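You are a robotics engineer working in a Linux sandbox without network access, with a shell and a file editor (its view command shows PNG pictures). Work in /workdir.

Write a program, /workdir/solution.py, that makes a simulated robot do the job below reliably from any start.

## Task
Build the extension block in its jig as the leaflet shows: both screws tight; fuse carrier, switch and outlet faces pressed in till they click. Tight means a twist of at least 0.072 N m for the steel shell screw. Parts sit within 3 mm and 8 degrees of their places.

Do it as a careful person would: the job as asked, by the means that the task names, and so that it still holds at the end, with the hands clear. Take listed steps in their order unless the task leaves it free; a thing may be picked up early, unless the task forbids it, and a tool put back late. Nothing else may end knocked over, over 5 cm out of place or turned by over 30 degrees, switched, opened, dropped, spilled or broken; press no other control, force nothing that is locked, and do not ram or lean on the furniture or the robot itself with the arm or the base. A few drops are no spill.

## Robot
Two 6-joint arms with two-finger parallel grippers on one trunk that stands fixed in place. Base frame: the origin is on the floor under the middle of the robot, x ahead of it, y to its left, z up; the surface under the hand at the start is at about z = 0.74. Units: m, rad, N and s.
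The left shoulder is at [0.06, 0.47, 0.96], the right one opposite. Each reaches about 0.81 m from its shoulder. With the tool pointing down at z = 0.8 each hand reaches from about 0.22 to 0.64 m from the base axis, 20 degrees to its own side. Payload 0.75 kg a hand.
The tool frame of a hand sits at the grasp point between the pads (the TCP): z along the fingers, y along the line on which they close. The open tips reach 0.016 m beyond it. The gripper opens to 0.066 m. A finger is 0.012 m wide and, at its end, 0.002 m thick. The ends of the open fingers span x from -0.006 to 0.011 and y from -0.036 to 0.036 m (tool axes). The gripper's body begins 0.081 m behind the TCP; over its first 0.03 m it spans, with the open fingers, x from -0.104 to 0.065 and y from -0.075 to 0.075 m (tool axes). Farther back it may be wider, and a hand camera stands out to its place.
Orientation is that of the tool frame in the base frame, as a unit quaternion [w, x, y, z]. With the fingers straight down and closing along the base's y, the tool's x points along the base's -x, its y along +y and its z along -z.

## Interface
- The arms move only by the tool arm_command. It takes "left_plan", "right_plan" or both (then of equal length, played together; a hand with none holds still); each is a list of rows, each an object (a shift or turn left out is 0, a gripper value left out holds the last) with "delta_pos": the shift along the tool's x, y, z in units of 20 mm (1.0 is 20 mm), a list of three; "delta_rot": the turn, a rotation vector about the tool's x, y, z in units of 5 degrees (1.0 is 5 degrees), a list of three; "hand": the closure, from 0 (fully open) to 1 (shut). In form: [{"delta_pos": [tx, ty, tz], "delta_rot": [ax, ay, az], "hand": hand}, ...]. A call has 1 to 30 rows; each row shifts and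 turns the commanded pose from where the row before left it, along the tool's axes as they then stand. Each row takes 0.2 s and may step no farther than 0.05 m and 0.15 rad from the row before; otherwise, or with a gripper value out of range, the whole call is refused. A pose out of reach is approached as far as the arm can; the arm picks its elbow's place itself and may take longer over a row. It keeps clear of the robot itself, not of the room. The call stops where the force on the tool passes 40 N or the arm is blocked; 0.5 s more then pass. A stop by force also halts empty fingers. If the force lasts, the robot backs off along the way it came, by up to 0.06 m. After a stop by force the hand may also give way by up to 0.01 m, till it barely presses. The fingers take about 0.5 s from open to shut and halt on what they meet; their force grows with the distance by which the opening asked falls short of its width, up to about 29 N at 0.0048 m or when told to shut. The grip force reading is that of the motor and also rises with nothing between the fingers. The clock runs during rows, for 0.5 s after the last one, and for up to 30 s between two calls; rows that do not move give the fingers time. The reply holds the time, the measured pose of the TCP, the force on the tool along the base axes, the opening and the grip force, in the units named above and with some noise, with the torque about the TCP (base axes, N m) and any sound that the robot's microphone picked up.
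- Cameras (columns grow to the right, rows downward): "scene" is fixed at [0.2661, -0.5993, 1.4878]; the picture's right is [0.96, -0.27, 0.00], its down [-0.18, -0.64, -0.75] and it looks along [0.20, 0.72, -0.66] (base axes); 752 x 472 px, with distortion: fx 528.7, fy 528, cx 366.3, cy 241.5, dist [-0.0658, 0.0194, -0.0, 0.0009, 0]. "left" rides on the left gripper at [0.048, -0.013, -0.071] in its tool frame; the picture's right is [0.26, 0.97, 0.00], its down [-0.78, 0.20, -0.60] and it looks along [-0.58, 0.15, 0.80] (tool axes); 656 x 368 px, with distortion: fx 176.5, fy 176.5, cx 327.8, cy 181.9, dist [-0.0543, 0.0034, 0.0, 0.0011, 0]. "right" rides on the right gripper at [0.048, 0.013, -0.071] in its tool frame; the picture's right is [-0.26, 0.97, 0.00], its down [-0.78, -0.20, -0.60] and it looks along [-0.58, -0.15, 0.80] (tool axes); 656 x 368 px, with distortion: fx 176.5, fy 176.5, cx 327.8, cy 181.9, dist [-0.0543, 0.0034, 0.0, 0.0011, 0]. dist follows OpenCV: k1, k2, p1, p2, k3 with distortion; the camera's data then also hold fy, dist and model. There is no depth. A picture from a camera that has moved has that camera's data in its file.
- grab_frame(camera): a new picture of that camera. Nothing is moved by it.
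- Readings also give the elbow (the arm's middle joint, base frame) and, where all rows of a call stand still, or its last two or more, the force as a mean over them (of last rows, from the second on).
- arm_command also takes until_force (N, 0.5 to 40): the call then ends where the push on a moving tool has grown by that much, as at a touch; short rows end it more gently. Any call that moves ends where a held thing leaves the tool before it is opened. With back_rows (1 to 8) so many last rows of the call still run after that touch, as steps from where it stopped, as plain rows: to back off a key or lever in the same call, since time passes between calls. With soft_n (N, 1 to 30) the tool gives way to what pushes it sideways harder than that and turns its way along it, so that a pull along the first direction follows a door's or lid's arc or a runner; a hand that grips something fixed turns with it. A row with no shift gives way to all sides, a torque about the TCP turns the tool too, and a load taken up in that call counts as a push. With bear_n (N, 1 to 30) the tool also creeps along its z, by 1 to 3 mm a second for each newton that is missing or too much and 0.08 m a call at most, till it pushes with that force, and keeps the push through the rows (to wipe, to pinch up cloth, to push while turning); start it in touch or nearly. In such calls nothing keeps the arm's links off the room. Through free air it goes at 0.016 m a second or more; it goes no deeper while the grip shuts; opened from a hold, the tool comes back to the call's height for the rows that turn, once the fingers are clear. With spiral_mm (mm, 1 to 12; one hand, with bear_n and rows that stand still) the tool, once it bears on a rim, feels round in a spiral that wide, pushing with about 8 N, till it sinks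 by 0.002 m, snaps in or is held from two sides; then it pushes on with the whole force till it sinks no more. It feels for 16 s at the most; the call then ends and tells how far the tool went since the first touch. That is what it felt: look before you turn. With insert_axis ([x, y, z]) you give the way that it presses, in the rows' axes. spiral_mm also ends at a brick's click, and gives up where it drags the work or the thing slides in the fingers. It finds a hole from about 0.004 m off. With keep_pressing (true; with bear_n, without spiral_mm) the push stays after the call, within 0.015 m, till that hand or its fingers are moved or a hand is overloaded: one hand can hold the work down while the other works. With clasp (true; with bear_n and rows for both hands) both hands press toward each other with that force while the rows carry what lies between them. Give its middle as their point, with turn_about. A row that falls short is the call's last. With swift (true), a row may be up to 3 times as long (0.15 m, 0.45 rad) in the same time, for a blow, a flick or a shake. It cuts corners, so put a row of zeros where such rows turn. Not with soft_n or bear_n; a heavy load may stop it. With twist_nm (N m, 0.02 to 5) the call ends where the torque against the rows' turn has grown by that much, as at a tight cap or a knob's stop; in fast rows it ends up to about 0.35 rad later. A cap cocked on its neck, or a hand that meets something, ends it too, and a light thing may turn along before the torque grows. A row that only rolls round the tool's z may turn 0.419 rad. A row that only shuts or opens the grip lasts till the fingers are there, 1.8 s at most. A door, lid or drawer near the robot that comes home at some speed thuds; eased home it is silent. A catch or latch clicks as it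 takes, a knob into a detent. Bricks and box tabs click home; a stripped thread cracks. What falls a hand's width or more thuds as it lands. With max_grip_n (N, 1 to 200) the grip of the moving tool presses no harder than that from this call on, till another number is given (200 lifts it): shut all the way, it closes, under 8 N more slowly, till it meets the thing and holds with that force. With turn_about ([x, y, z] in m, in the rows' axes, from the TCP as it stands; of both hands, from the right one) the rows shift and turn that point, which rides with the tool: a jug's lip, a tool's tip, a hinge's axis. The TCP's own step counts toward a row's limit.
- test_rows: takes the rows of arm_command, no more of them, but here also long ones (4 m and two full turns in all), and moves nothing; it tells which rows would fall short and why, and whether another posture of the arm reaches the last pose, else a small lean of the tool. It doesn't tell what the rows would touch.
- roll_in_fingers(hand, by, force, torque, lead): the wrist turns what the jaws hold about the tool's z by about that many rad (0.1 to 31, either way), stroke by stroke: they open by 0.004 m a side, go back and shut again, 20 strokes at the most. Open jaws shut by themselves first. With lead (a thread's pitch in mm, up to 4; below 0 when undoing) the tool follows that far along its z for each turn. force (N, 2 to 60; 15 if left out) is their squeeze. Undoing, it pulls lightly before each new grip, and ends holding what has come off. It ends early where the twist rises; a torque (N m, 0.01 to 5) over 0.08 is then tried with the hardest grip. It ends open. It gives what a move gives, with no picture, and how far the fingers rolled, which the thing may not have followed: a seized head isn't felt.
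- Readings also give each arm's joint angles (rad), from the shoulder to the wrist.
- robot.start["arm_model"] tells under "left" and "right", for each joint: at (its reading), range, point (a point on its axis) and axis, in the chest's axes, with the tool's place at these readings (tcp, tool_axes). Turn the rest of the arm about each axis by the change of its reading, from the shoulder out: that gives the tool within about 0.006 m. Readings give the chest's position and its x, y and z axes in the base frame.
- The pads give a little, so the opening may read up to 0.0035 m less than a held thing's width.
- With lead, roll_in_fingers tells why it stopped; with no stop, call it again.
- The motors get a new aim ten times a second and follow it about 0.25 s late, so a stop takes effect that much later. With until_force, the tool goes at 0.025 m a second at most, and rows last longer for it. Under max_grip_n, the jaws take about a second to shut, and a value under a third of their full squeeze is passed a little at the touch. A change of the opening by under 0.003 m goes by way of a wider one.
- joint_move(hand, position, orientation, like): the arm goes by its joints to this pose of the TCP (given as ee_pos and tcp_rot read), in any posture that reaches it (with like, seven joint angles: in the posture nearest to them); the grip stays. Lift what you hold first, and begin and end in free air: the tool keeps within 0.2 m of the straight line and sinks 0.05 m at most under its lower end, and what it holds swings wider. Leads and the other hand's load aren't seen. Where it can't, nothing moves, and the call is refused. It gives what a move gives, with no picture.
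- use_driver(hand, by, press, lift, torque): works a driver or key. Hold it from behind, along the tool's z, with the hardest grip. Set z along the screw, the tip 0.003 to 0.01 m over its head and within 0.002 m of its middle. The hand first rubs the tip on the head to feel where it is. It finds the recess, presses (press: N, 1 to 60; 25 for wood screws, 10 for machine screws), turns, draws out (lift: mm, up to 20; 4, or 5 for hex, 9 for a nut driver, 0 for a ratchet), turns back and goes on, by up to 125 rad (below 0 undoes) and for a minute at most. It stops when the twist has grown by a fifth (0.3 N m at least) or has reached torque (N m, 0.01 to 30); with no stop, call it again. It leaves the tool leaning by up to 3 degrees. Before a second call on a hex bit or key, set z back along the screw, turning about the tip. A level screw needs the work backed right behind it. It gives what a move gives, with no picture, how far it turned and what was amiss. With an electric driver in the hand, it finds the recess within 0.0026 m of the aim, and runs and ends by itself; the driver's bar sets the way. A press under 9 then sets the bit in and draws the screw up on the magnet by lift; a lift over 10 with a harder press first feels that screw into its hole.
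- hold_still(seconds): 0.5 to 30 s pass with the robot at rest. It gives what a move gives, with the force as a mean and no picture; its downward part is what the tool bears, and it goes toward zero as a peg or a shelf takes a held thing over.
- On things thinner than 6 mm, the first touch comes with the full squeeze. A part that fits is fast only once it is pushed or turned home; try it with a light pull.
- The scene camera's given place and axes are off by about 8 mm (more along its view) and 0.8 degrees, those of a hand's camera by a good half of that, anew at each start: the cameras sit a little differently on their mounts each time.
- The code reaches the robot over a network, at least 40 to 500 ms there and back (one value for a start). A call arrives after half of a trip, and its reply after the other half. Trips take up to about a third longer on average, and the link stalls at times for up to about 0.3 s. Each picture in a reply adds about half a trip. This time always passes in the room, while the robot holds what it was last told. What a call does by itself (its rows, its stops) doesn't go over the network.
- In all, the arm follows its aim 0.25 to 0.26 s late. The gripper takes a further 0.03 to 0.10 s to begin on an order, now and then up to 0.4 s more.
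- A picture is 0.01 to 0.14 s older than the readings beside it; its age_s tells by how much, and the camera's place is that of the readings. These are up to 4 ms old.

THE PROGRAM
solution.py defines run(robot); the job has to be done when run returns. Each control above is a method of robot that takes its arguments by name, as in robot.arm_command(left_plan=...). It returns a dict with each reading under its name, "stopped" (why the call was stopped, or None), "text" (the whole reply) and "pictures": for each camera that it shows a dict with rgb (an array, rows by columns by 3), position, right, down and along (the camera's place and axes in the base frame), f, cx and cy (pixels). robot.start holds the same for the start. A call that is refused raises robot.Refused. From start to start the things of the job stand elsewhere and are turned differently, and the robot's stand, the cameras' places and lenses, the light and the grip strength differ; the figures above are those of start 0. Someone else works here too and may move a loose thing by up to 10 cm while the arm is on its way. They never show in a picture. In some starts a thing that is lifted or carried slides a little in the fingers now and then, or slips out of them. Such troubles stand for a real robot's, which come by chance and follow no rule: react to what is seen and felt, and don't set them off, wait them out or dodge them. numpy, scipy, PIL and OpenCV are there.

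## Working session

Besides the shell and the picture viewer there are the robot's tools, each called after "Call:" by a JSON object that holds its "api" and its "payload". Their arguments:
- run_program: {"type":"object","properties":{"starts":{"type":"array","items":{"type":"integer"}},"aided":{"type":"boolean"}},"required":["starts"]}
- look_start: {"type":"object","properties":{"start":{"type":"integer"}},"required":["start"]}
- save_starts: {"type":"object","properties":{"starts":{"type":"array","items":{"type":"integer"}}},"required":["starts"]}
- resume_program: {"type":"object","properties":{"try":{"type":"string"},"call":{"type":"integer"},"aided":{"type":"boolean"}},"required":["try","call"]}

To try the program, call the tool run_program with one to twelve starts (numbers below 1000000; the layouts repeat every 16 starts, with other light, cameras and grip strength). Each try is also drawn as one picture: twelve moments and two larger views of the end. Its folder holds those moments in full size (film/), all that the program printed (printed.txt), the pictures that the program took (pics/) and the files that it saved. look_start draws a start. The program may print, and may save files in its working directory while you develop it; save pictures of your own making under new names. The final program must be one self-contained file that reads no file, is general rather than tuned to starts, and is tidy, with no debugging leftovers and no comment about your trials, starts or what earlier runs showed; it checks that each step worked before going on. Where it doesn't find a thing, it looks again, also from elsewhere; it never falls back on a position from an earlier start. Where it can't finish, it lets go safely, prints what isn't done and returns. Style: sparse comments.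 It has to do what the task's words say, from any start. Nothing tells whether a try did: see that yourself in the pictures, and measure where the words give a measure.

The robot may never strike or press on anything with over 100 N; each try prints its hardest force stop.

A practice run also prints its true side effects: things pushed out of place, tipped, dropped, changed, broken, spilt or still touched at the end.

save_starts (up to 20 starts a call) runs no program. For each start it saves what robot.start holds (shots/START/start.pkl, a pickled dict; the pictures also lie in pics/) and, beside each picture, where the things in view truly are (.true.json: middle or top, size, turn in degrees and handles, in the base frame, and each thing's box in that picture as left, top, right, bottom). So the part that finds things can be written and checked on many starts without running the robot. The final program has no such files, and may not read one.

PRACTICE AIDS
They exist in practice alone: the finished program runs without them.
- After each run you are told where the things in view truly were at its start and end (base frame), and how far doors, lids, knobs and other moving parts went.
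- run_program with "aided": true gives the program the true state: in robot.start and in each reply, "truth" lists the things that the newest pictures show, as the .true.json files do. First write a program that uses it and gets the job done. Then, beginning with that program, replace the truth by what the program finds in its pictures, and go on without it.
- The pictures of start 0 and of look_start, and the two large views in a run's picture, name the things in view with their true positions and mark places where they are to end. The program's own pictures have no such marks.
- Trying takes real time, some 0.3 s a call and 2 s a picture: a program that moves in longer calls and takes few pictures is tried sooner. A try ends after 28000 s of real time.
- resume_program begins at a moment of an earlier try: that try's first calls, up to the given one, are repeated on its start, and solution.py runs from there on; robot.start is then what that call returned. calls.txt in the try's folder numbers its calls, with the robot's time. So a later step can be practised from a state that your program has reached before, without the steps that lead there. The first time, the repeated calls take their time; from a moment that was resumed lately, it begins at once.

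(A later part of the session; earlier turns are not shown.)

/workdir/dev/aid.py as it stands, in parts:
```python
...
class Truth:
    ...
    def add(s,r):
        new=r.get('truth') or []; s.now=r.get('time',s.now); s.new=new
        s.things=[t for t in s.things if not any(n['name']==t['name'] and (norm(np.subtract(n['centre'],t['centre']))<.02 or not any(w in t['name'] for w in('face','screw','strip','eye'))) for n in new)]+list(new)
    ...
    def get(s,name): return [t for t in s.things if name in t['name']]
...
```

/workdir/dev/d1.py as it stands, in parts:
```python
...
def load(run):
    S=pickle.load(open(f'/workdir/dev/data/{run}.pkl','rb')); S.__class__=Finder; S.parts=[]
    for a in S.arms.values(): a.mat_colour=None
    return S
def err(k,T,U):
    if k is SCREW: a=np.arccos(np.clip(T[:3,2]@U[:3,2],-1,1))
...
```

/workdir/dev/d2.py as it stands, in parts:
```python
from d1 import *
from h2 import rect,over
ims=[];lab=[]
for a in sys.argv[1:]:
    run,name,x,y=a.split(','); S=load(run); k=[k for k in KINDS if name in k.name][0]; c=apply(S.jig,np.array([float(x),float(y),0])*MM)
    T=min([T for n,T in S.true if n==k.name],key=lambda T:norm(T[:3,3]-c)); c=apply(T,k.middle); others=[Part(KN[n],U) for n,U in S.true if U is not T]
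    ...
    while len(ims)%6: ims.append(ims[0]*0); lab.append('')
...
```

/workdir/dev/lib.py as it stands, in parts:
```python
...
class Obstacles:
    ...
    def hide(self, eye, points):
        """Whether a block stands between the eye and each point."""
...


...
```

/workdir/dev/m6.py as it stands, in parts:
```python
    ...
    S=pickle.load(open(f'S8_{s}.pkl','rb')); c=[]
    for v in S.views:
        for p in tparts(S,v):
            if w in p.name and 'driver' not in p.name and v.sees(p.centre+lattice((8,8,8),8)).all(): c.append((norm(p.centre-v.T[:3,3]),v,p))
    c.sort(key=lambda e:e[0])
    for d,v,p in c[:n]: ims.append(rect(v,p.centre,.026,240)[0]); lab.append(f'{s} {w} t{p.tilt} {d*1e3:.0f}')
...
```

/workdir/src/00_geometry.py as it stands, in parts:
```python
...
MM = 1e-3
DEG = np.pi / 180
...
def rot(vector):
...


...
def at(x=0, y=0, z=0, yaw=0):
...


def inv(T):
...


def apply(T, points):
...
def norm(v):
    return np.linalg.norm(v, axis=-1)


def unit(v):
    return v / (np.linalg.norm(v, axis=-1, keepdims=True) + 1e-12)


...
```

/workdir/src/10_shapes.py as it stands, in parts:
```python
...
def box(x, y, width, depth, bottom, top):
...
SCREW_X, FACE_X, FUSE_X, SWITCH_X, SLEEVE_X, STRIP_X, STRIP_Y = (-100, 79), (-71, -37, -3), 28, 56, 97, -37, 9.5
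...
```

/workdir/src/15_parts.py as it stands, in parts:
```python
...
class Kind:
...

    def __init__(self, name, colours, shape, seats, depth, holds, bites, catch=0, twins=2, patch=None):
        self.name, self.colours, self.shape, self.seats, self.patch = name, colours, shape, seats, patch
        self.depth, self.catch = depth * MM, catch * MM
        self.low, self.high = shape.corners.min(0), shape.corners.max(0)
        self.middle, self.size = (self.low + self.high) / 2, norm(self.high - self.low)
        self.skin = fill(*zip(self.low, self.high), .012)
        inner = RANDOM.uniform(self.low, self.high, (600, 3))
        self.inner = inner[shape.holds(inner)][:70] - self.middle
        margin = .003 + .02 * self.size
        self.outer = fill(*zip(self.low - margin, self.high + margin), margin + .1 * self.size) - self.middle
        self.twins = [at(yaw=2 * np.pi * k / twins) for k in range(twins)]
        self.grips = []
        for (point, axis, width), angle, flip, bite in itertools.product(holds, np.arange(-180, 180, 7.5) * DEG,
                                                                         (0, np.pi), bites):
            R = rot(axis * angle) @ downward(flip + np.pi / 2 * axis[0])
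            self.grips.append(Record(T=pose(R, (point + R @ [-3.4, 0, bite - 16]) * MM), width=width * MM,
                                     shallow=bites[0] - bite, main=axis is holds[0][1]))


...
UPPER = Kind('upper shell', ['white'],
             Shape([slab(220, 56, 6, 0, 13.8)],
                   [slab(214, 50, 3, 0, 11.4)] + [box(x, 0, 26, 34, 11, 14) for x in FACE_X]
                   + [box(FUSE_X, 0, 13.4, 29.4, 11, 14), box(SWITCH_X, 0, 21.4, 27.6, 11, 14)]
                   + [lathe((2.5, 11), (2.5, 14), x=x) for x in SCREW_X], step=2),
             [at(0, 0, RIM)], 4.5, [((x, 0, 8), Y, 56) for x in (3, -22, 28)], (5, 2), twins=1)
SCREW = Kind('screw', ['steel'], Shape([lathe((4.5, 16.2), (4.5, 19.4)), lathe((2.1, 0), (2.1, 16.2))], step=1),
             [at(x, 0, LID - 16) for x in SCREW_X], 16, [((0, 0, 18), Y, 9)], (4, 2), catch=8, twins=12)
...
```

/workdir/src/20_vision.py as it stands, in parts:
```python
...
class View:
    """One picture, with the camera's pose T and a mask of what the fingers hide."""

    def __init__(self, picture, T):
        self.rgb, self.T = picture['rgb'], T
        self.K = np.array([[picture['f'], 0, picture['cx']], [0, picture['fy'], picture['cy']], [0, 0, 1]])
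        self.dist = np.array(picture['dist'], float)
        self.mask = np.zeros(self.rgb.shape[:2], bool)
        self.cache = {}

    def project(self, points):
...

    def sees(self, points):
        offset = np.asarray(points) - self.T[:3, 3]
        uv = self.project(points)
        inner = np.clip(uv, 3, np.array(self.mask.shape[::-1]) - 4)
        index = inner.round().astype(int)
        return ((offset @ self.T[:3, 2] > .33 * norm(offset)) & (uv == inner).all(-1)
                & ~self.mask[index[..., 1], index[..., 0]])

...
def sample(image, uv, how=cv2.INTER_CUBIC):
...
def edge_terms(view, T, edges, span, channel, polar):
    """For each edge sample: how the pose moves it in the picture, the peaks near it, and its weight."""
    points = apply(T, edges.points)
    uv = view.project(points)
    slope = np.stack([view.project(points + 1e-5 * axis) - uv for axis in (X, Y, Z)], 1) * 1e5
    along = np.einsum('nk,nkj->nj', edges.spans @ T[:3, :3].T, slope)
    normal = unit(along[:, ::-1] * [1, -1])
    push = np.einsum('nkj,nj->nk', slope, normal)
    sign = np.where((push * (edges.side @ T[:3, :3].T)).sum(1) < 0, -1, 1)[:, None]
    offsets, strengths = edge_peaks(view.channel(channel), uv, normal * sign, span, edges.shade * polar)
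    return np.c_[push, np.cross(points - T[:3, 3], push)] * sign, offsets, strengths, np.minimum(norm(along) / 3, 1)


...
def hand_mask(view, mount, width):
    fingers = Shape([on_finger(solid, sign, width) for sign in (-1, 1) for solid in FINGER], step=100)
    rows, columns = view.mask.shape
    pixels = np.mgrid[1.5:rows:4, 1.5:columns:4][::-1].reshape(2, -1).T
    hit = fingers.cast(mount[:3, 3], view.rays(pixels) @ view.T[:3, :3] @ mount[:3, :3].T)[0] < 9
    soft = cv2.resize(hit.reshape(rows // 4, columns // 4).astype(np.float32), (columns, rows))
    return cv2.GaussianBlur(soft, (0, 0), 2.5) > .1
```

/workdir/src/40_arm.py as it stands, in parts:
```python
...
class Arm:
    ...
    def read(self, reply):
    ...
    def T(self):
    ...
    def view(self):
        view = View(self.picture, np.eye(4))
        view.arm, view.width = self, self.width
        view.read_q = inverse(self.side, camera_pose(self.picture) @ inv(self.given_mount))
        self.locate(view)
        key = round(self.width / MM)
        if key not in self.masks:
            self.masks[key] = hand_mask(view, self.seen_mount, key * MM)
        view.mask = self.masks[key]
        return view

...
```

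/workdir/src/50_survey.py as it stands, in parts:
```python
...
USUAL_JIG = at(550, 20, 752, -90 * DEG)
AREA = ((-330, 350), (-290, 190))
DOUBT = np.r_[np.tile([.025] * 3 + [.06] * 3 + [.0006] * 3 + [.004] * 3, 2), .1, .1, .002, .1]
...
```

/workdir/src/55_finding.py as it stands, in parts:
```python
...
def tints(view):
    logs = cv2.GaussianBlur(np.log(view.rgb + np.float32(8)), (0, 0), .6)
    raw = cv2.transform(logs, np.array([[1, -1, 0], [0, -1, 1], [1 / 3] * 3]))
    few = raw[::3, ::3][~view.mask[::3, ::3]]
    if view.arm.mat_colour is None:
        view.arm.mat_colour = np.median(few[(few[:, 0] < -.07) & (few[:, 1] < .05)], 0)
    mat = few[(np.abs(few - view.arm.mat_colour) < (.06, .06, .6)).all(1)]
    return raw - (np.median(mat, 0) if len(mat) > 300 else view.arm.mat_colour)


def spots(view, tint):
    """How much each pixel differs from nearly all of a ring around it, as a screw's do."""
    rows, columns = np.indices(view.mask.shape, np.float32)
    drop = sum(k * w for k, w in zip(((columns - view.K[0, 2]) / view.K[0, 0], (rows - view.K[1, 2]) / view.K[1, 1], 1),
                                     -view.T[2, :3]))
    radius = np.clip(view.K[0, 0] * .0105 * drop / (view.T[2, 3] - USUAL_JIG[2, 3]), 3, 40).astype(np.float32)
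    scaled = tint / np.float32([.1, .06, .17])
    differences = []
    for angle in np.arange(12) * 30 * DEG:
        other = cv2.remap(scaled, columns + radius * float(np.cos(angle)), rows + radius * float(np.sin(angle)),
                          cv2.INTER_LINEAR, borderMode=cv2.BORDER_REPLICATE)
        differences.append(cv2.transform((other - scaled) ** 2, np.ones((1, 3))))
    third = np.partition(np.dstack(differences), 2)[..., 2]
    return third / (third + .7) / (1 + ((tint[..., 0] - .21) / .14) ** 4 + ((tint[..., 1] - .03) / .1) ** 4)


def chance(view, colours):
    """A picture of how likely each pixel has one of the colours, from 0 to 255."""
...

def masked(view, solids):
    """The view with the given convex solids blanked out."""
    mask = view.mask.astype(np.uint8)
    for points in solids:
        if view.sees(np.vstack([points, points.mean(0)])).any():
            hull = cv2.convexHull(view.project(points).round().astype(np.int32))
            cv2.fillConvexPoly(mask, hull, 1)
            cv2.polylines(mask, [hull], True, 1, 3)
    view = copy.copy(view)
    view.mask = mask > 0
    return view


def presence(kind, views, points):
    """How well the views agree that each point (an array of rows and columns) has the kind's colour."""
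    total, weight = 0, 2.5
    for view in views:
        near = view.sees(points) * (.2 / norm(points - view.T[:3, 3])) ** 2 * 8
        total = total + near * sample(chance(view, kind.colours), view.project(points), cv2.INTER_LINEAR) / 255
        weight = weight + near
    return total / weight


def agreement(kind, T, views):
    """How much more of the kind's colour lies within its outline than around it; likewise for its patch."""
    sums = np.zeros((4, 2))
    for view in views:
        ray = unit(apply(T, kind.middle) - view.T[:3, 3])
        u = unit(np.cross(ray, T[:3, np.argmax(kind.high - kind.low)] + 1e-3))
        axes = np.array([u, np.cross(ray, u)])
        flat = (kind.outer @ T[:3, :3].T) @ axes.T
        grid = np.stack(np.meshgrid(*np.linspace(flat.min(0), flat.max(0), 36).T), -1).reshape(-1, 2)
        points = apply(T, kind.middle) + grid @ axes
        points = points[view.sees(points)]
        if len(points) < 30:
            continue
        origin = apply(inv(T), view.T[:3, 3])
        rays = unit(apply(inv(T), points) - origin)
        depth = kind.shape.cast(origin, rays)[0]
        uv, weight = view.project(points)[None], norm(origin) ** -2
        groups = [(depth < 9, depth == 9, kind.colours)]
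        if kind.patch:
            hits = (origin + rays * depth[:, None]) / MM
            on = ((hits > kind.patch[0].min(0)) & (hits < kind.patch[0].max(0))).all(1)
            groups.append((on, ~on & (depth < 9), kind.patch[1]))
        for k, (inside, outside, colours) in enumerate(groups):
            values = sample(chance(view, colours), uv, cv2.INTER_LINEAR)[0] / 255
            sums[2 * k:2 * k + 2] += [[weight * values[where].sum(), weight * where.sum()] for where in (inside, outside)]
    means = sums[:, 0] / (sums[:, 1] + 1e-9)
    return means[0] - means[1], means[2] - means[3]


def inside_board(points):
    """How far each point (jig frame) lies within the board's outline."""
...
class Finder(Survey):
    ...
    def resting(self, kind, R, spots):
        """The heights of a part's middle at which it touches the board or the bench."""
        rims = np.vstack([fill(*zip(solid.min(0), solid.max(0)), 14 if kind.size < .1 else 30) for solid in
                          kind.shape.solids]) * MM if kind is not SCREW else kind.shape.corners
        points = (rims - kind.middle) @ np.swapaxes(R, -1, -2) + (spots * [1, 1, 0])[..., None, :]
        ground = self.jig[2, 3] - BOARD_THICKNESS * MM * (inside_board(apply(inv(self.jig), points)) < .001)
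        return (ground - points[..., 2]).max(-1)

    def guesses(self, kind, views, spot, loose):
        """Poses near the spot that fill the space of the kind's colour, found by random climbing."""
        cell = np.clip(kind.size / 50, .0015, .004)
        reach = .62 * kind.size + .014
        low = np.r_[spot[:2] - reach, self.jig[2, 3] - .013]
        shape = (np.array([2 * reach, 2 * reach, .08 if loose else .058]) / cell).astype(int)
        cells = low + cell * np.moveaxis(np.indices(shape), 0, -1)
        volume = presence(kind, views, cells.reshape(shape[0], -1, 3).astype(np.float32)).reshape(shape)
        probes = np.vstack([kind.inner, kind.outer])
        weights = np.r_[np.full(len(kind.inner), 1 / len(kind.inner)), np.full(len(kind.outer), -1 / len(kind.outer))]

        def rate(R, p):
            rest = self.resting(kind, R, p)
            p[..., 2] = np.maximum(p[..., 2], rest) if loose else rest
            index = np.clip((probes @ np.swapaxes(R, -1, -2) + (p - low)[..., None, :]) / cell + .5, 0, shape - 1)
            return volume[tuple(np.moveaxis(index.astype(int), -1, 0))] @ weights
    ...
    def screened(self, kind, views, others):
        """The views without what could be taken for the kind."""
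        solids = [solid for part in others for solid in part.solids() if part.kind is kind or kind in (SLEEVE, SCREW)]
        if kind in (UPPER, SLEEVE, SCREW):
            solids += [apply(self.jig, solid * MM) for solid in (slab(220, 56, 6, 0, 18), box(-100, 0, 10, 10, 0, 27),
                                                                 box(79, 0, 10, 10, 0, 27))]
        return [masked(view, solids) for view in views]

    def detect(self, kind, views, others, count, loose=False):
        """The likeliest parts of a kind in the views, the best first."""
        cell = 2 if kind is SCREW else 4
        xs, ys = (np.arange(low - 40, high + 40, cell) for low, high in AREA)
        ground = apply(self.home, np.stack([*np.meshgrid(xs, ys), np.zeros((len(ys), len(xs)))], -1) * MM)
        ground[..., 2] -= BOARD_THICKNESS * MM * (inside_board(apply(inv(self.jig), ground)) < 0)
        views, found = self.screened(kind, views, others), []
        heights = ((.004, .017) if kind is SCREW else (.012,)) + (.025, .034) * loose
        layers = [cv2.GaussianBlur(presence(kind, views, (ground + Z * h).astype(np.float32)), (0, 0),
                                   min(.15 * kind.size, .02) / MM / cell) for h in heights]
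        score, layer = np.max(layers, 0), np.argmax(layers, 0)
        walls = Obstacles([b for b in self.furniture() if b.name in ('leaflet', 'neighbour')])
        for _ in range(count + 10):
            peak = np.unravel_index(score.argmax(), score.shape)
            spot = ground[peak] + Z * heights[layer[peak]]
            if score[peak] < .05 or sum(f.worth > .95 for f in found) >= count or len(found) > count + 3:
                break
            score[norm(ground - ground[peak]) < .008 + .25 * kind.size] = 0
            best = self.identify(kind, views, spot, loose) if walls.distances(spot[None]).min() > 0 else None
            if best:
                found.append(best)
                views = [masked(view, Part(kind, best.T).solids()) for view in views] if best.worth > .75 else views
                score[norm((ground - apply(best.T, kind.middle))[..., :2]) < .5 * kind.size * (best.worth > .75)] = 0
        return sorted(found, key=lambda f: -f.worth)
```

View /workdir/v/a.png

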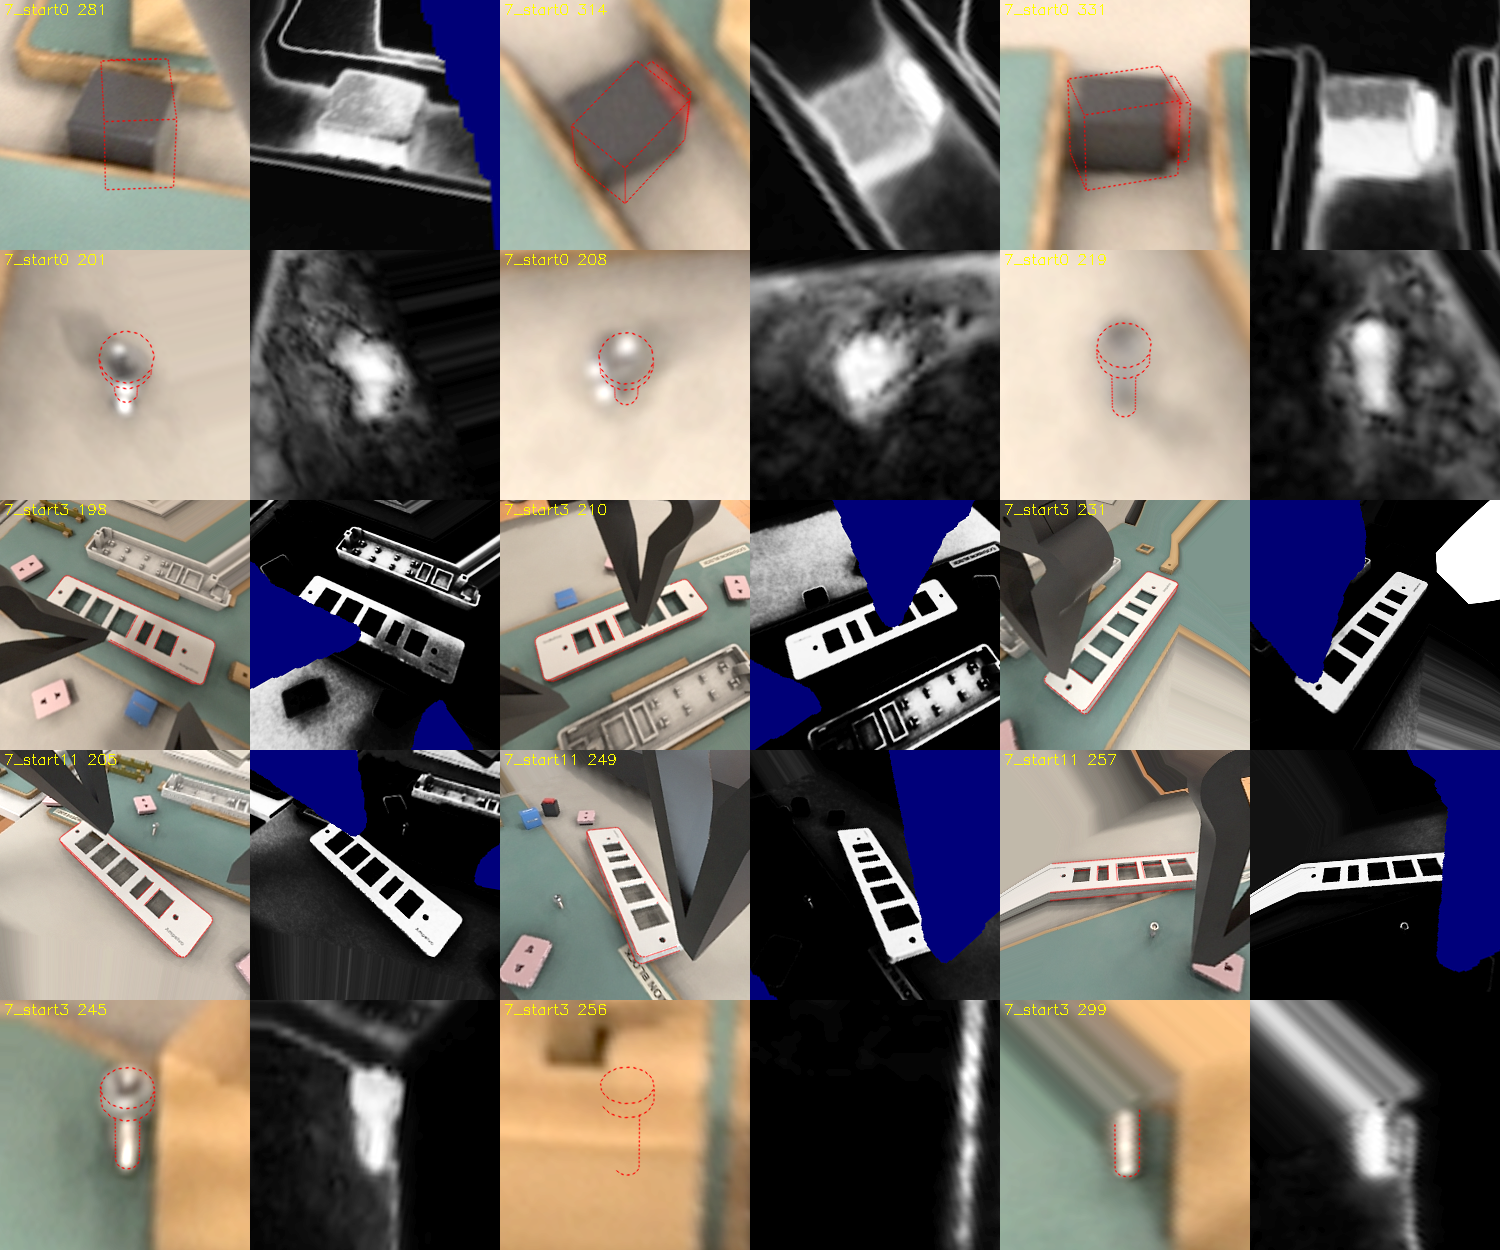

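```bash
cd /workdir/src; python3 - <<'E'
s=open('20_vision.py').read()
s=s.replace('''    """One picture, with the camera's pose T and a mask of what the fingers hide."""''','''    """One picture with the camera's pose T; range is how far (level, mm) each pixel sees, 0 on the fingers."""''')
s=s.replace("self.mask = np.zeros(self.rgb.shape[:2], bool)","self.range = np.full(self.rgb.shape[:2], 9999, np.int16)")
s=s.replace('''        inner = np.clip(uv, 3, np.array(self.mask.shape[::-1]) - 4)
        index = inner.round().astype(int)
        return ((offset @ self.T[:3, 2] > .33 * norm(offset)) & (uv == inner).all(-1)
                & ~self.mask[index[..., 1], index[..., 0]])''','''        (u, v), (rows, columns) = np.moveaxis(uv, -1, 0), self.range.shape
        inside = (u > 3) & (u < columns - 4) & (v > 3) & (v < rows - 4) & (offset @ self.T[:3, 2] > .33 * norm(offset))
        reach = self.range[((v + .5) * inside).astype(int), ((u + .5) * inside).astype(int)]
        return inside & (np.hypot(offset[..., 0], offset[..., 1]) < reach * MM)''')
s=s.replace('''    def sees(self, points):
        offset = np.asarray(points) - self.T[:3, 3]
        uv = self.project(points)
''','''    def sees(self, points, uv=None):
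        offset = np.asarray(points) - self.T[:3, 3]
        uv = self.project(points) if uv is None else uv
''')
s=s.replace("rows, columns = view.mask.shape","rows, columns = view.range.shape")
s=s.replace("return cv2.GaussianBlur(soft, (0, 0), 2.5) > .1","return (cv2.GaussianBlur(soft, (0, 0), 2.5) < .1) * np.int16(9999)")
open('20_vision.py','w').write(s)
s=open('00_geometry.py').read()
s=s.replace("    return np.linalg.norm(v, axis=-1)\n","    return np.sqrt(np.einsum('...k,...k', v, v))\n").replace("return v / (np.linalg.norm(v, axis=-1, keepdims=True) + 1e-12)","return v / (norm(v)[..., None] + 1e-12)")
open('00_geometry.py','w').write(s)
for f in('40_arm.py','50_survey.py'):
    s=open(f).read().replace('view.mask =','view.range ='); open(f,'w').write(s)
s=open('50_survey.py').read().replace("AREA = ((-330, 350), (-290, 190))","AREA = ((-320, 320), (-285, 190))"); open('50_survey.py','w').write(s)
s=open('15_parts.py').read()
s=s.replace("margin + .1 * self.size) - self.middle\n","margin + .1 * self.size) - self.middle\n        self.outer = np.vstack([self.outer] + [np.array(hole) * MM - self.middle for hole in holes])\n")
s=s.replace("catch=0, twins=2, patch=None):","catch=0, twins=2, patch=None, holes=()):")
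s=s.replace("(5, 2), twins=1)","(5, 2), twins=1,\n             holes=[(x + a, b, 12) for x in FACE_X + (SWITCH_X,) for a in (-5, 0, 5) for b in (-8, -3, 3, 8)])")
open('15_parts.py','w').write(s)
s=open('55_finding.py').read()
s=s.replace("raw[::3, ::3][~view.mask[::3, ::3]]","raw[::3, ::3][view.range[::3, ::3] > 0]").replace("np.indices(view.mask.shape","np.indices(view.range.shape")
a=s.index('def masked'); b=s.index('def presence')
s=s[:a]+'''def masked(view, solids, behind=False):
    """The view with the given convex solids blanked out, or only what lies behind them."""
    view = copy.copy(view)
    view.range = view.range.copy()
    for points in solids:
        offset = points - view.T[:3, 3]
        if (offset @ view.T[:3, 2] > .33 * norm(offset)).any():
            hull, cover = cv2.convexHull(view.project(points).round().astype(np.int32)), np.zeros(view.range.shape, np.uint8)
            cv2.polylines(cv2.fillConvexPoly(cover, hull, 1), [hull], True, 1, 3)
            np.minimum(view.range, np.int16(behind * norm(offset.mean(0)[:2]) / MM), view.range, where=cover > 0)
    return view


'''+s[b:]
s=s.replace('''        near = view.sees(points) * (.2 / norm(points - view.T[:3, 3])) ** 2 * 8
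        total = total + near * sample(chance(view, kind.colours), view.project(points), cv2.INTER_LINEAR) / 255
''','''        uv = view.project(points)
        near = view.sees(points, uv) * .32 / norm(points - view.T[:3, 3]) ** 2
        total = total + near * sample(chance(view, kind.colours), uv, cv2.INTER_LINEAR) / 255
''')
s=s.replace("(inside_board(apply(inv(self.jig), points)) < .001)","(inside_board(apply(inv(self.jig), points)) < .0025)")
s=s.replace('''        return [masked(view, solids) for view in views]
''','''        tall = [apply(frame, solid * MM) for frame, x, y in ((self.jig, 237, -107), (self.home, 334, 24))
                for solid in (box(x, y, 30, 30, 0, 58), box(x, y, 32, 32, 108, 208))]
        return [masked(masked(view, solids), tall, True) for view in views]
''')
s=s.replace("np.arange(low - 40, high + 40, cell) for low, high in AREA","np.arange(low - margin, high + margin, cell) for low, high in AREA").replace("count, loose=False):","count, loose=False, margin=-12):")
a=s.index("        heights = ("); b=s.index("        score, layer = ")
s=s[:a]+'''        heights = {SCREW: (.004, .017), UPPER: (.011, .022)}.get(kind, (.012,)) + (.025, .034) * loose
        layers = [peaks(kind, presence(kind, views, ground + Z * h), cell * MM) for h in heights]
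'''+s[b:]
s=s.replace("def agreement(",'''def peaks(kind, image, cell):
    """Where a map of the kind's colour looks like the kind seen from above."""
    if kind is not UPPER:
        return cv2.GaussianBlur(image, (0, 0), .15 * kind.size / cell)
    best = 0
    for yaw in np.arange(0, 360, 6) * DEG:
        kernel = np.zeros((65, 65))
        for points, sign in (kind.inner, 1), (kind.outer, -1):
            index = (points @ rot(Z * yaw).T / cell).round().astype(int) + 32
            np.add.at(kernel, (index[:, 1], index[:, 0]), sign / len(points))
        best = np.maximum(best, cv2.filter2D(cv2.GaussianBlur(image, (0, 0), .8), -1, kernel))
    return best


def agreement(''')
s=s.replace("cells.reshape(shape[0], -1, 3).astype(np.float32)","cells.reshape(shape[0], -1, 3)")
open('55_finding.py','w').write(s)
s=open('../dev/d1.py').read()
s=s.replace("    return S\n","    for v in S.views:\n        if hasattr(v,'mask'): v.range=(~v.mask)*np.int16(9999); del v.mask\n    return S\n"); open('../dev/d1.py','w').write(s)
s=open('../dev/d2.py').read().replace('v.mask','v.range==0'); open('../dev/d2.py','w').write(s)
E
cd ../dev; python3 build.py; python3 -m cProfile -s tottime d1.py 007_start0 | head -24 | cut -c1-330
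```

```text
7_start0 29s face 1.10 0.84!!(7mm 180d s0.29 c0.75 [-298, 112, -6]) 0.73!!(7mm 25d s0.23 c0.69 [-277, -119, 7]) |0.72; carr 1.13; swit 0.70!!(4mm 90d s0.18 c0.38 [286, 31, 1]) |0.70; stri 0.96 0.91 |0.44; shel 1.14; slee 0.87 |0.29; scre 0.99 0.60!!(488mm 83d s0.33 c0.38 [-311, -158, -11]) |0.52
         2956089 function calls (2941426 primitive calls) in 30.094 seconds

   Ordered by: internal time

   ncalls  tottime  percall  cumtime  percall filename:lineno(function)
    15154    3.416    0.000    4.638    0.000 lib.py:370(project)
      360    2.306    0.006    4.963    0.014 lib.py:1156(rate)
     2689    2.173    0.001    3.085    0.001 lib.py:385(sees)
     9400    1.812    0.000    1.812    0.000 {remap}
    35422    1.241    0.000    1.241    0.000 {method 'reduce' of 'numpy.ufunc' objects}
    50460    1.186    0.000    1.186    0.000 {built-in method numpy._core._multiarray_umath.c_einsum}
       16    1.106    0.069    2.455    0.153 lib.py:1024(spots)
     2592    1.066    0.000    1.753    0.001 lib.py:200(cast)
     1441    0.724    0.001    3.712    0.003 lib.py:1040(chance)
     2589    0.664    0.000    2.389    0.001 lib.py:422(edge_peaks)
      648    0.650    0.001    1.232    0.002 lib.py:448(pull_to_edges)
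       45    0.581    0.013    9.744    0.217 lib.py:1066(presence)
     1582    0.548    0.000    0.548    0.000 _methods.py:98(_clip)
    42706    0.533    0.000    0.533    0.000 {method 'astype' of 'numpy.ndarray' objects}
    45246    0.522    0.000    1.776    0.000 lib.py:64(norm)
     5191    0.501    0.000    0.501    0.000 {method 'reduceat' of 'numpy.ufunc' objects}
     8644    0.488    0.000    0.492    0.000 lib.py:44(apply)
    18614    0.463    0.000    0.495    0.000 shape_base.py:380(stack)
```

```bash
cd /workdir; ls; wc -l src/*.py dev/*.py; cat dev/build.py; cat src/00_geometry.py src/10_shapes.py
```

```text
dev
pics
runs
shots
solution.py
src
start0
v
   134 src/00_geometry.py
   143 src/10_shapes.py
    80 src/15_parts.py
   183 src/20_vision.py
    73 src/30_room.py
   201 src/40_arm.py
   182 src/50_survey.py
   243 src/55_finding.py
   210 src/60_handling.py
    96 src/70_board.py
     8 dev/a1.py
     4 dev/a2.py
    11 dev/a3.py
     4 dev/a4.py
     6 dev/a5.py
     7 dev/a6.py
     9 dev/a7.py
    16 dev/a8.py
     5 dev/a9.py
    46 dev/aid.py
    62 dev/ba.py
     6 dev/build.py
    33 dev/c1.py
    21 dev/cam.py
    24 dev/d1.py
    12 dev/d2.py
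    31 dev/dbg.py
    37 dev/dry.py
    12 dev/exp1.py
    46 dev/exp2.py
    54 dev/exp3.py
   106 dev/exp4.py
    56 dev/f1.py
    15 dev/f2.py
     6 dev/f3.py
    11 dev/f4.py
   152 dev/fitlib.py
    23 dev/g1.py
    14 dev/g2.py
    16 dev/g3.py
    20 dev/h1.py
    35 dev/h2.py
    10 dev/h3.py
    38 dev/h4.py
    14 dev/h5.py
    55 dev/h6.py
    21 dev/k1.py
    17 dev/k2.py
    25 dev/k3.py
     9 dev/k4.py
    25 dev/k5.py
     8 dev/k6.py
    15 dev/k7.py
    86 dev/kin.py
  1543 dev/lib.py
    22 dev/m1.py
     8 dev/m2.py
     6 dev/m3.py
    28 dev/m4.py
    15 dev/m5.py
    11 dev/m6.py
    29 dev/mkdata.py
    18 dev/models.py
    19 dev/mont.py
    35 dev/rec.py
    13 dev/s1.py
    16 dev/show.py
    14 dev/t1.py
    16 dev/t2.py
     4 dev/t3.py
    21 dev/t4.py
  4594 total
import glob,sys
src=''.join(open(f).read() for f in sorted(glob.glob('/workdir/src/[0-9]*.py')))
open('/workdir/dev/lib.py','w').write(src.rstrip()+'\n')
if len(sys.argv)>1:
    extra='' if sys.argv[1]=='final' else '\n\n'+open(f'/workdir/dev/{sys.argv[1]}.py').read().replace('#AID',open('/workdir/dev/aid.py').read()).replace('from lib import *','')
    open('/workdir/solution.py','w').write(src.rstrip()+'\n'+extra)
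"""Builds the extension block: finds the parts, pulls the jig within reach, assembles, pushes the jig back."""
import copy
import functools
import itertools
from types import SimpleNamespace as Record

import cv2
import numpy as np
from scipy.spatial import ConvexHull
from scipy.spatial.transform import Rotation

MM = 1e-3
DEG = np.pi / 180
X, Y, Z = np.eye(3)
RANDOM = np.random.default_rng(0)


# ---------------------------------------------------------------- geometry

def rot(vector):
    return cv2.Rodrigues(np.array(vector, float))[0]


def rotvec(R):
    return cv2.Rodrigues(np.ascontiguousarray(R[:3, :3]))[0].ravel()


def pose(R=None, p=(0, 0, 0)):
    T = np.eye(4)
    T[:3, 3] = p
    if R is not None:
        T[:3, :3] = R
    return T


def at(x=0, y=0, z=0, yaw=0):
    return pose(rot(Z * yaw), np.array([x, y, z]) * MM)


def inv(T):
    return pose(T[:3, :3].T, -T[:3, :3].T @ T[:3, 3])


def apply(T, points):
    return np.asarray(points) @ T[:3, :3].T + T[:3, 3]


def shifted(T, shift):
    return pose(T[:3, :3], T[:3, 3] + shift)


def nudged(T, step, pivot=None):
    """T shifted by step[:3] and turned by step[3:] about the pivot, all in the outer frame's axes."""
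    R = rot(step[3:])
    pivot = T[:3, 3] if pivot is None else pivot
    return pose(R @ T[:3, :3], pivot + R @ (T[:3, 3] - pivot) + step[:3])


def gap(A, B):
    """The step that takes A to B."""
    return np.r_[B[:3, 3] - A[:3, 3], rotvec(B[:3, :3] @ A[:3, :3].T)]


def norm(v):
    return np.sqrt(np.einsum('...k,...k', v, v))


def unit(v):
    return v / (norm(v)[..., None] + 1e-12)


def wrap(angle):
    return (angle + np.pi) % (2 * np.pi) - np.pi


def yaw_of(T):
    return np.arctan2(T[1, 0], T[0, 0])


def level(angle):
    return np.array([np.cos(angle), np.sin(angle), 0])


def downward(yaw, pitch=0, lean=0):
    """Tool axes with the camera's side toward yaw; a positive pitch lowers the camera's side."""
    return rot(Z * yaw) @ np.diag([1., -1, -1]) @ rot(X * lean) @ rot(-Y * pitch)


# ---------------------------------------------------------------- arm kinematics

SHOULDER = {'left': np.array([.06, .47, .96]), 'right': np.array([.06, -.47, .96])}
UPPER_ARM, FOREARM, HAND = np.array([.06, 0, .3]), .3, .19975
LOWEST = np.array([-2.9, -1.7, .5, -2.9, .3, -2.95])
HIGHEST = np.array([2.9, 1.18, 2.9, 2.9, 2.12, 2.95])


def chain(side, q):
    """Tool pose, elbow, wrist and joint axes."""
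    waist = rot(Z * q[0])
    elbow = SHOULDER[side] + waist @ rot(Y * q[1]) @ UPPER_ARM
    forearm = waist @ rot(Y * (q[1] + q[2])) @ rot(Z * q[3])
    wrist = elbow + FOREARM * forearm[:, 2]
    R = forearm @ rot(Y * q[4]) @ rot(Z * q[5])
    axes = np.array([Z, waist[:, 1], waist[:, 1], forearm[:, 2], forearm[:, 1], R[:, 2]])
    return pose(R, wrist + HAND * R[:, 2]), elbow, wrist, axes


def forward(side, q):
    return chain(side, q)[0]


def jacobian(side, q, point):
    _, elbow, wrist, axes = chain(side, q)
    origins = np.array([SHOULDER[side], SHOULDER[side], elbow, wrist, wrist, wrist])
    return np.c_[np.cross(axes, point - origins), axes].T


def inverse(side, T):
    """Joint angles for a tool pose; beyond reach the elbow comes out straight."""
    w = T[:3, 3] - HAND * T[:3, 2] - SHOULDER[side]
    length, crank = norm(UPPER_ARM), np.arctan2(UPPER_ARM[0], UPPER_ARM[2])
    bend = np.arccos(np.clip((w @ w - length ** 2 - FOREARM ** 2) / (2 * length * FOREARM), -1, 1))
    waist = np.arctan2(w[1], w[0])
    lift = (np.arctan2(np.hypot(w[0], w[1]), w[2]) - crank
            - np.arctan2(FOREARM * np.sin(bend), length + FOREARM * np.cos(bend)))
    M = (rot(Z * waist) @ rot(Y * (lift + bend + crank))).T @ T[:3, :3]
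    return np.array([waist, lift, bend + crank, np.arctan2(M[1, 2], M[0, 2]),
                     np.arccos(np.clip(M[2, 2], -1, 1)), np.arctan2(M[2, 1], -M[2, 0])])


def allowed(q):
    return bool(np.all(q > LOWEST) and np.all(q < HIGHEST))


# ---------------------------------------------------------------- shapes (mm)

def box(x, y, width, depth, bottom, top):
    return np.array(list(itertools.product((x - width / 2, x + width / 2), (y - depth / 2, y + depth / 2),
                                           (bottom, top))), float)


def slab(width, depth, radius, bottom, top):
    arc = np.linspace(0, np.pi / 2, 4)
    return np.array([[i * (width / 2 - radius + radius * np.cos(a)), j * (depth / 2 - radius + radius * np.sin(a)), z]
                     for i in (-1, 1) for j in (-1, 1) for a in arc for z in (bottom, top)])


def lathe(*profile, x=0, sides=12):
    angles = np.arange(sides) * 2 * np.pi / sides
    return np.array([[x + r * np.cos(a), r * np.sin(a), z] for a in angles for r, z in profile])


def walls(x, width, depth, thick, bottom, top):
    return ([box(x + s * (width + thick) / 2, 0, thick, depth + 2 * thick, bottom, top) for s in (-1, 1)]
            + [box(x, s * (depth + thick) / 2, width, thick, bottom, top) for s in (-1, 1)])


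def outline(x, y, width, depth, z):
    corners = box(x, y, width, depth, z, z)[[0, 2, 6, 4]]
    return [(corners[k - 1], corners[k]) for k in range(4)]


def fill(x, y, z, step):
    """Points over the surface of a box given by its three ranges."""
    axes = [np.linspace(a, b, 1 + int(np.ceil((b - a) / step))) for a, b in (x, y, z)]
    points = np.array(list(itertools.product(*axes)))
    return points[((points == points.min(0)) | (points == points.max(0))).any(1)]


class Shape:
    """The first convex solid less the cuts, plus the other solids; marks are lines drawn on it."""

    def __init__(self, solids, cuts=(), marks=(), step=1.5):
        self.solids, self.cuts = solids, len(cuts)
        self.corners = np.vstack(solids) * MM
        planes, self.first, lines = [], [], []
        for k, points in enumerate([solids[0], *cuts, *solids[1:]]):
            hull = ConvexHull(points * MM)
            eq = hull.equations
            self.first.append(len(planes))
            planes += list(eq[np.unique(np.round(eq, 6) + 0., axis=0, return_index=True)[1]])
            for i, neighbours in enumerate(hull.neighbors):
                for corner, j in enumerate(neighbours):
                    if j > i and eq[i, :3] @ eq[j, :3] < .9999:
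                        lines.append((*hull.points[np.delete(hull.simplices[i], corner)], k))
        lines += [(a * MM, b * MM, -1) for a, b in marks]
        self.planes = np.array(planes)
        self.owner = np.repeat(np.arange(len(self.first)), np.diff(self.first + [len(planes)]))
        samples = []
        for a, b, k in lines:
            n = int(np.clip(norm(b - a) / (step * MM), 1, 100))
            samples += [np.r_[a + (b - a) * (i + .5) / n, (b - a) / n, k] for i in range(n)]
        samples = np.array(samples)
        self.points, self.spans, self.is_mark = samples[:, :3], samples[:, 3:6], samples[:, 6] < 0

    def holds(self, points):
        within = np.maximum.reduceat(points @ self.planes[:, :3].T + self.planes[:, 3], self.first, axis=1) < 0
        return within[:, 0] & ~within[:, 1:self.cuts + 1].any(1) | within[:, self.cuts + 1:].any(1)

    def cast(self, origin, rays):
        """Distance (9 where nothing is hit), surface normal and solid along each ray."""
        slope = (rays @ self.planes[:, :3].T).astype(np.float32)
        slope[slope == 0] = 1e-12
        t = -(self.planes[:, :3] @ origin + self.planes[:, 3]).astype(np.float32) / slope
        enter = np.maximum.reduceat(np.where(slope < 0, t, -9), self.first, axis=1)
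        leave = np.minimum.reduceat(np.where(slope > 0, t, 9), self.first, axis=1)
        n, row = self.cuts + 1, np.arange(len(rays))
        through = np.zeros(len(rays), int)
        for _ in range(min(self.cuts, 3)):
            exits = np.where((enter[:, 1:n] < enter[:, :1] + 2e-6) & (leave[:, 1:n] > enter[:, :1]), leave[:, 1:n], -9)
            cut = exits.argmax(1)
            inside = exits[row, cut] > 0
            enter[inside, 0], through[inside] = exits[row, cut][inside], cut[inside] + 1
        enter[(enter > leave - 2e-6) | (enter < 0)] = 9
        enter[:, 1:n] = 9
        solid = enter.argmin(1)
        depth = enter[row, solid]
        solid = np.where(solid == 0, through, solid)
        face = np.where(self.owner == solid[:, None], np.abs(t - depth[:, None]), 99).argmin(1)
        normal = self.planes[face, :3] * np.where((solid > 0) & (solid < n), -1, 1)[:, None]
        return depth, normal, np.where(depth < 9, solid, -1)

    def edges(self, T, view):
        """The edge samples that the view shows; each one's side vector points to the farther surface."""
        i = np.flatnonzero(view.sees(apply(T, self.points)))
        origin = apply(inv(T), view.T[:3, 3])
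        distance = norm(self.points[i] - origin)
        ray = unit(self.points[i] - origin)
        side = np.cross(ray, unit(self.spans[i]))
        across, side = norm(side), unit(side)
        a, b = (self.cast(origin, ray + s * side * 4e-5 / distance[:, None]) for s in (1, -1))
        swap = a[0] < b[0]
        jump = np.abs(a[0] - b[0]) > 8e-4
        keep = ((np.abs(np.minimum(a[0], b[0]) - distance) < 6e-4) & (across > .15)
                & (jump | ((a[1] * b[1]).sum(1) < .8) | self.is_mark[i]))
        outer = np.maximum(a[0], b[0]) > 8
        far_up = (np.where(swap, b[1][:, 2], a[1][:, 2]) > .9) & ~outer
        near_up = np.where(swap, a[1][:, 2], b[1][:, 2]) > .9
        shade = np.where(near_up & (~far_up | jump), -1, np.where(far_up & ~near_up & ~jump, 1, 0))
        return Record(points=self.points[i][keep], spans=self.spans[i][keep], outer=outer[keep], shade=shade[keep],
                      side=(side * np.where(swap, -1, 1)[:, None])[keep], mark=self.is_mark[i][keep])


# The jig's frame: origin under the middle of the lower shell, x toward the cord, y away from the robot.
FLOOR, RIM, LID = 2.6, 16, 30
SCREW_X, FACE_X, FUSE_X, SWITCH_X, SLEEVE_X, STRIP_X, STRIP_Y = (-100, 79), (-71, -37, -3), 28, 56, 97, -37, 9.5
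MAT, BOARD = (0, -45, 526, 240), (0, -45, 536, 250)
BOARD_THICKNESS = 12
BENCH_FRONT = -.28
STOPS = [box(s * 115.5, 0, 10, 28, 0, 6) for s in (-1, 1)] + [box(0, s * 33.5, 100, 10, 0, 6) for s in (-1, 1)]
FIXTURES = ([box(187, -33, 30, 26, 0, 6), box(172, -100, 56, 22, 0, 12), box(237, -107, 30, 30, 0, 58)]
            + [box(-205 + x, y, 10, 16, 0, 6) for x in (-40, 40) for y in (0, 40)])
LOWER_SOLIDS = ([slab(220, 56, 6, 0, RIM)]
                + [wall for x in SCREW_X for wall in walls(x, 4.8, 4.8, 2.6, FLOOR, 26.6)]
                + walls(FUSE_X, 12.5, 28.5, 2.7, FLOOR, 9.7) + walls(SWITCH_X, 20.5, 26.5, 2.7, FLOOR, 9.7)
                + walls(SLEEVE_X, 14.5, 18.6, 2.6, FLOOR, 7.1)
                + [box(STRIP_X + x, a * STRIP_Y + b * 2.5, 4.7, 2.4, FLOOR, 9.2) for x in (-44, -16, 16, 44)
                   for a in (-1, 1) for b in (-1, 1)]
                + [box(STRIP_X + b * 49.7, a * STRIP_Y, 2.4, 6, FLOOR, 9.2) for a in (-1, 1) for b in (-1, 1)]
                + [box(a * 94, b * 23.3, 8, 2.4, FLOOR, 20) for a in (-1, 1) for b in (-1, 1)])
LOWER_CUTS = [slab(214, 50, 3, FLOOR, RIM), box(108.5, 0, 3, 13, 12, RIM)]
LOWER = Shape(LOWER_SOLIDS, LOWER_CUTS, step=2.5)
MAT_SHAPE = Shape([box(*MAT, -.01, 0)], step=5)

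# A finger in the tool's axes, from its pad's plane outward; the lines are its outline as the hand's camera sees it.
FINGER = [np.array([[-1.3, 0, 16], [8, 0, 16], [8.3, 2.4, 16], [-1.3, 2.4, 16], [-29, 7.7, -60], [24, 7.7, -60],
                    [19, 25, -35], [-19, 25, -35], [24, 26, -60], [-29, 26, -60]]),
          np.array([[x, y, z] for y in (7, 26) for x, z in ((18, -38), (27, -46), (28, -56), (22, -85),
                                                            (-24, -85), (-24, -45))])]
FINGER_LINES = [((-3.7, .7, 9.4), (-24, 6.4, -46.7), 14, 1), ((1.5, 0, 16), (5.2, 0, 16), 3, -1),
                ((9.4, 4.9, 10.5), (17, 21.7, -27.7), 12, -1)]


def on_finger(points, sign, width):
    return np.asarray(points, float) * [1, sign, 1] + [0, sign * width / MM / 2, 0]
```

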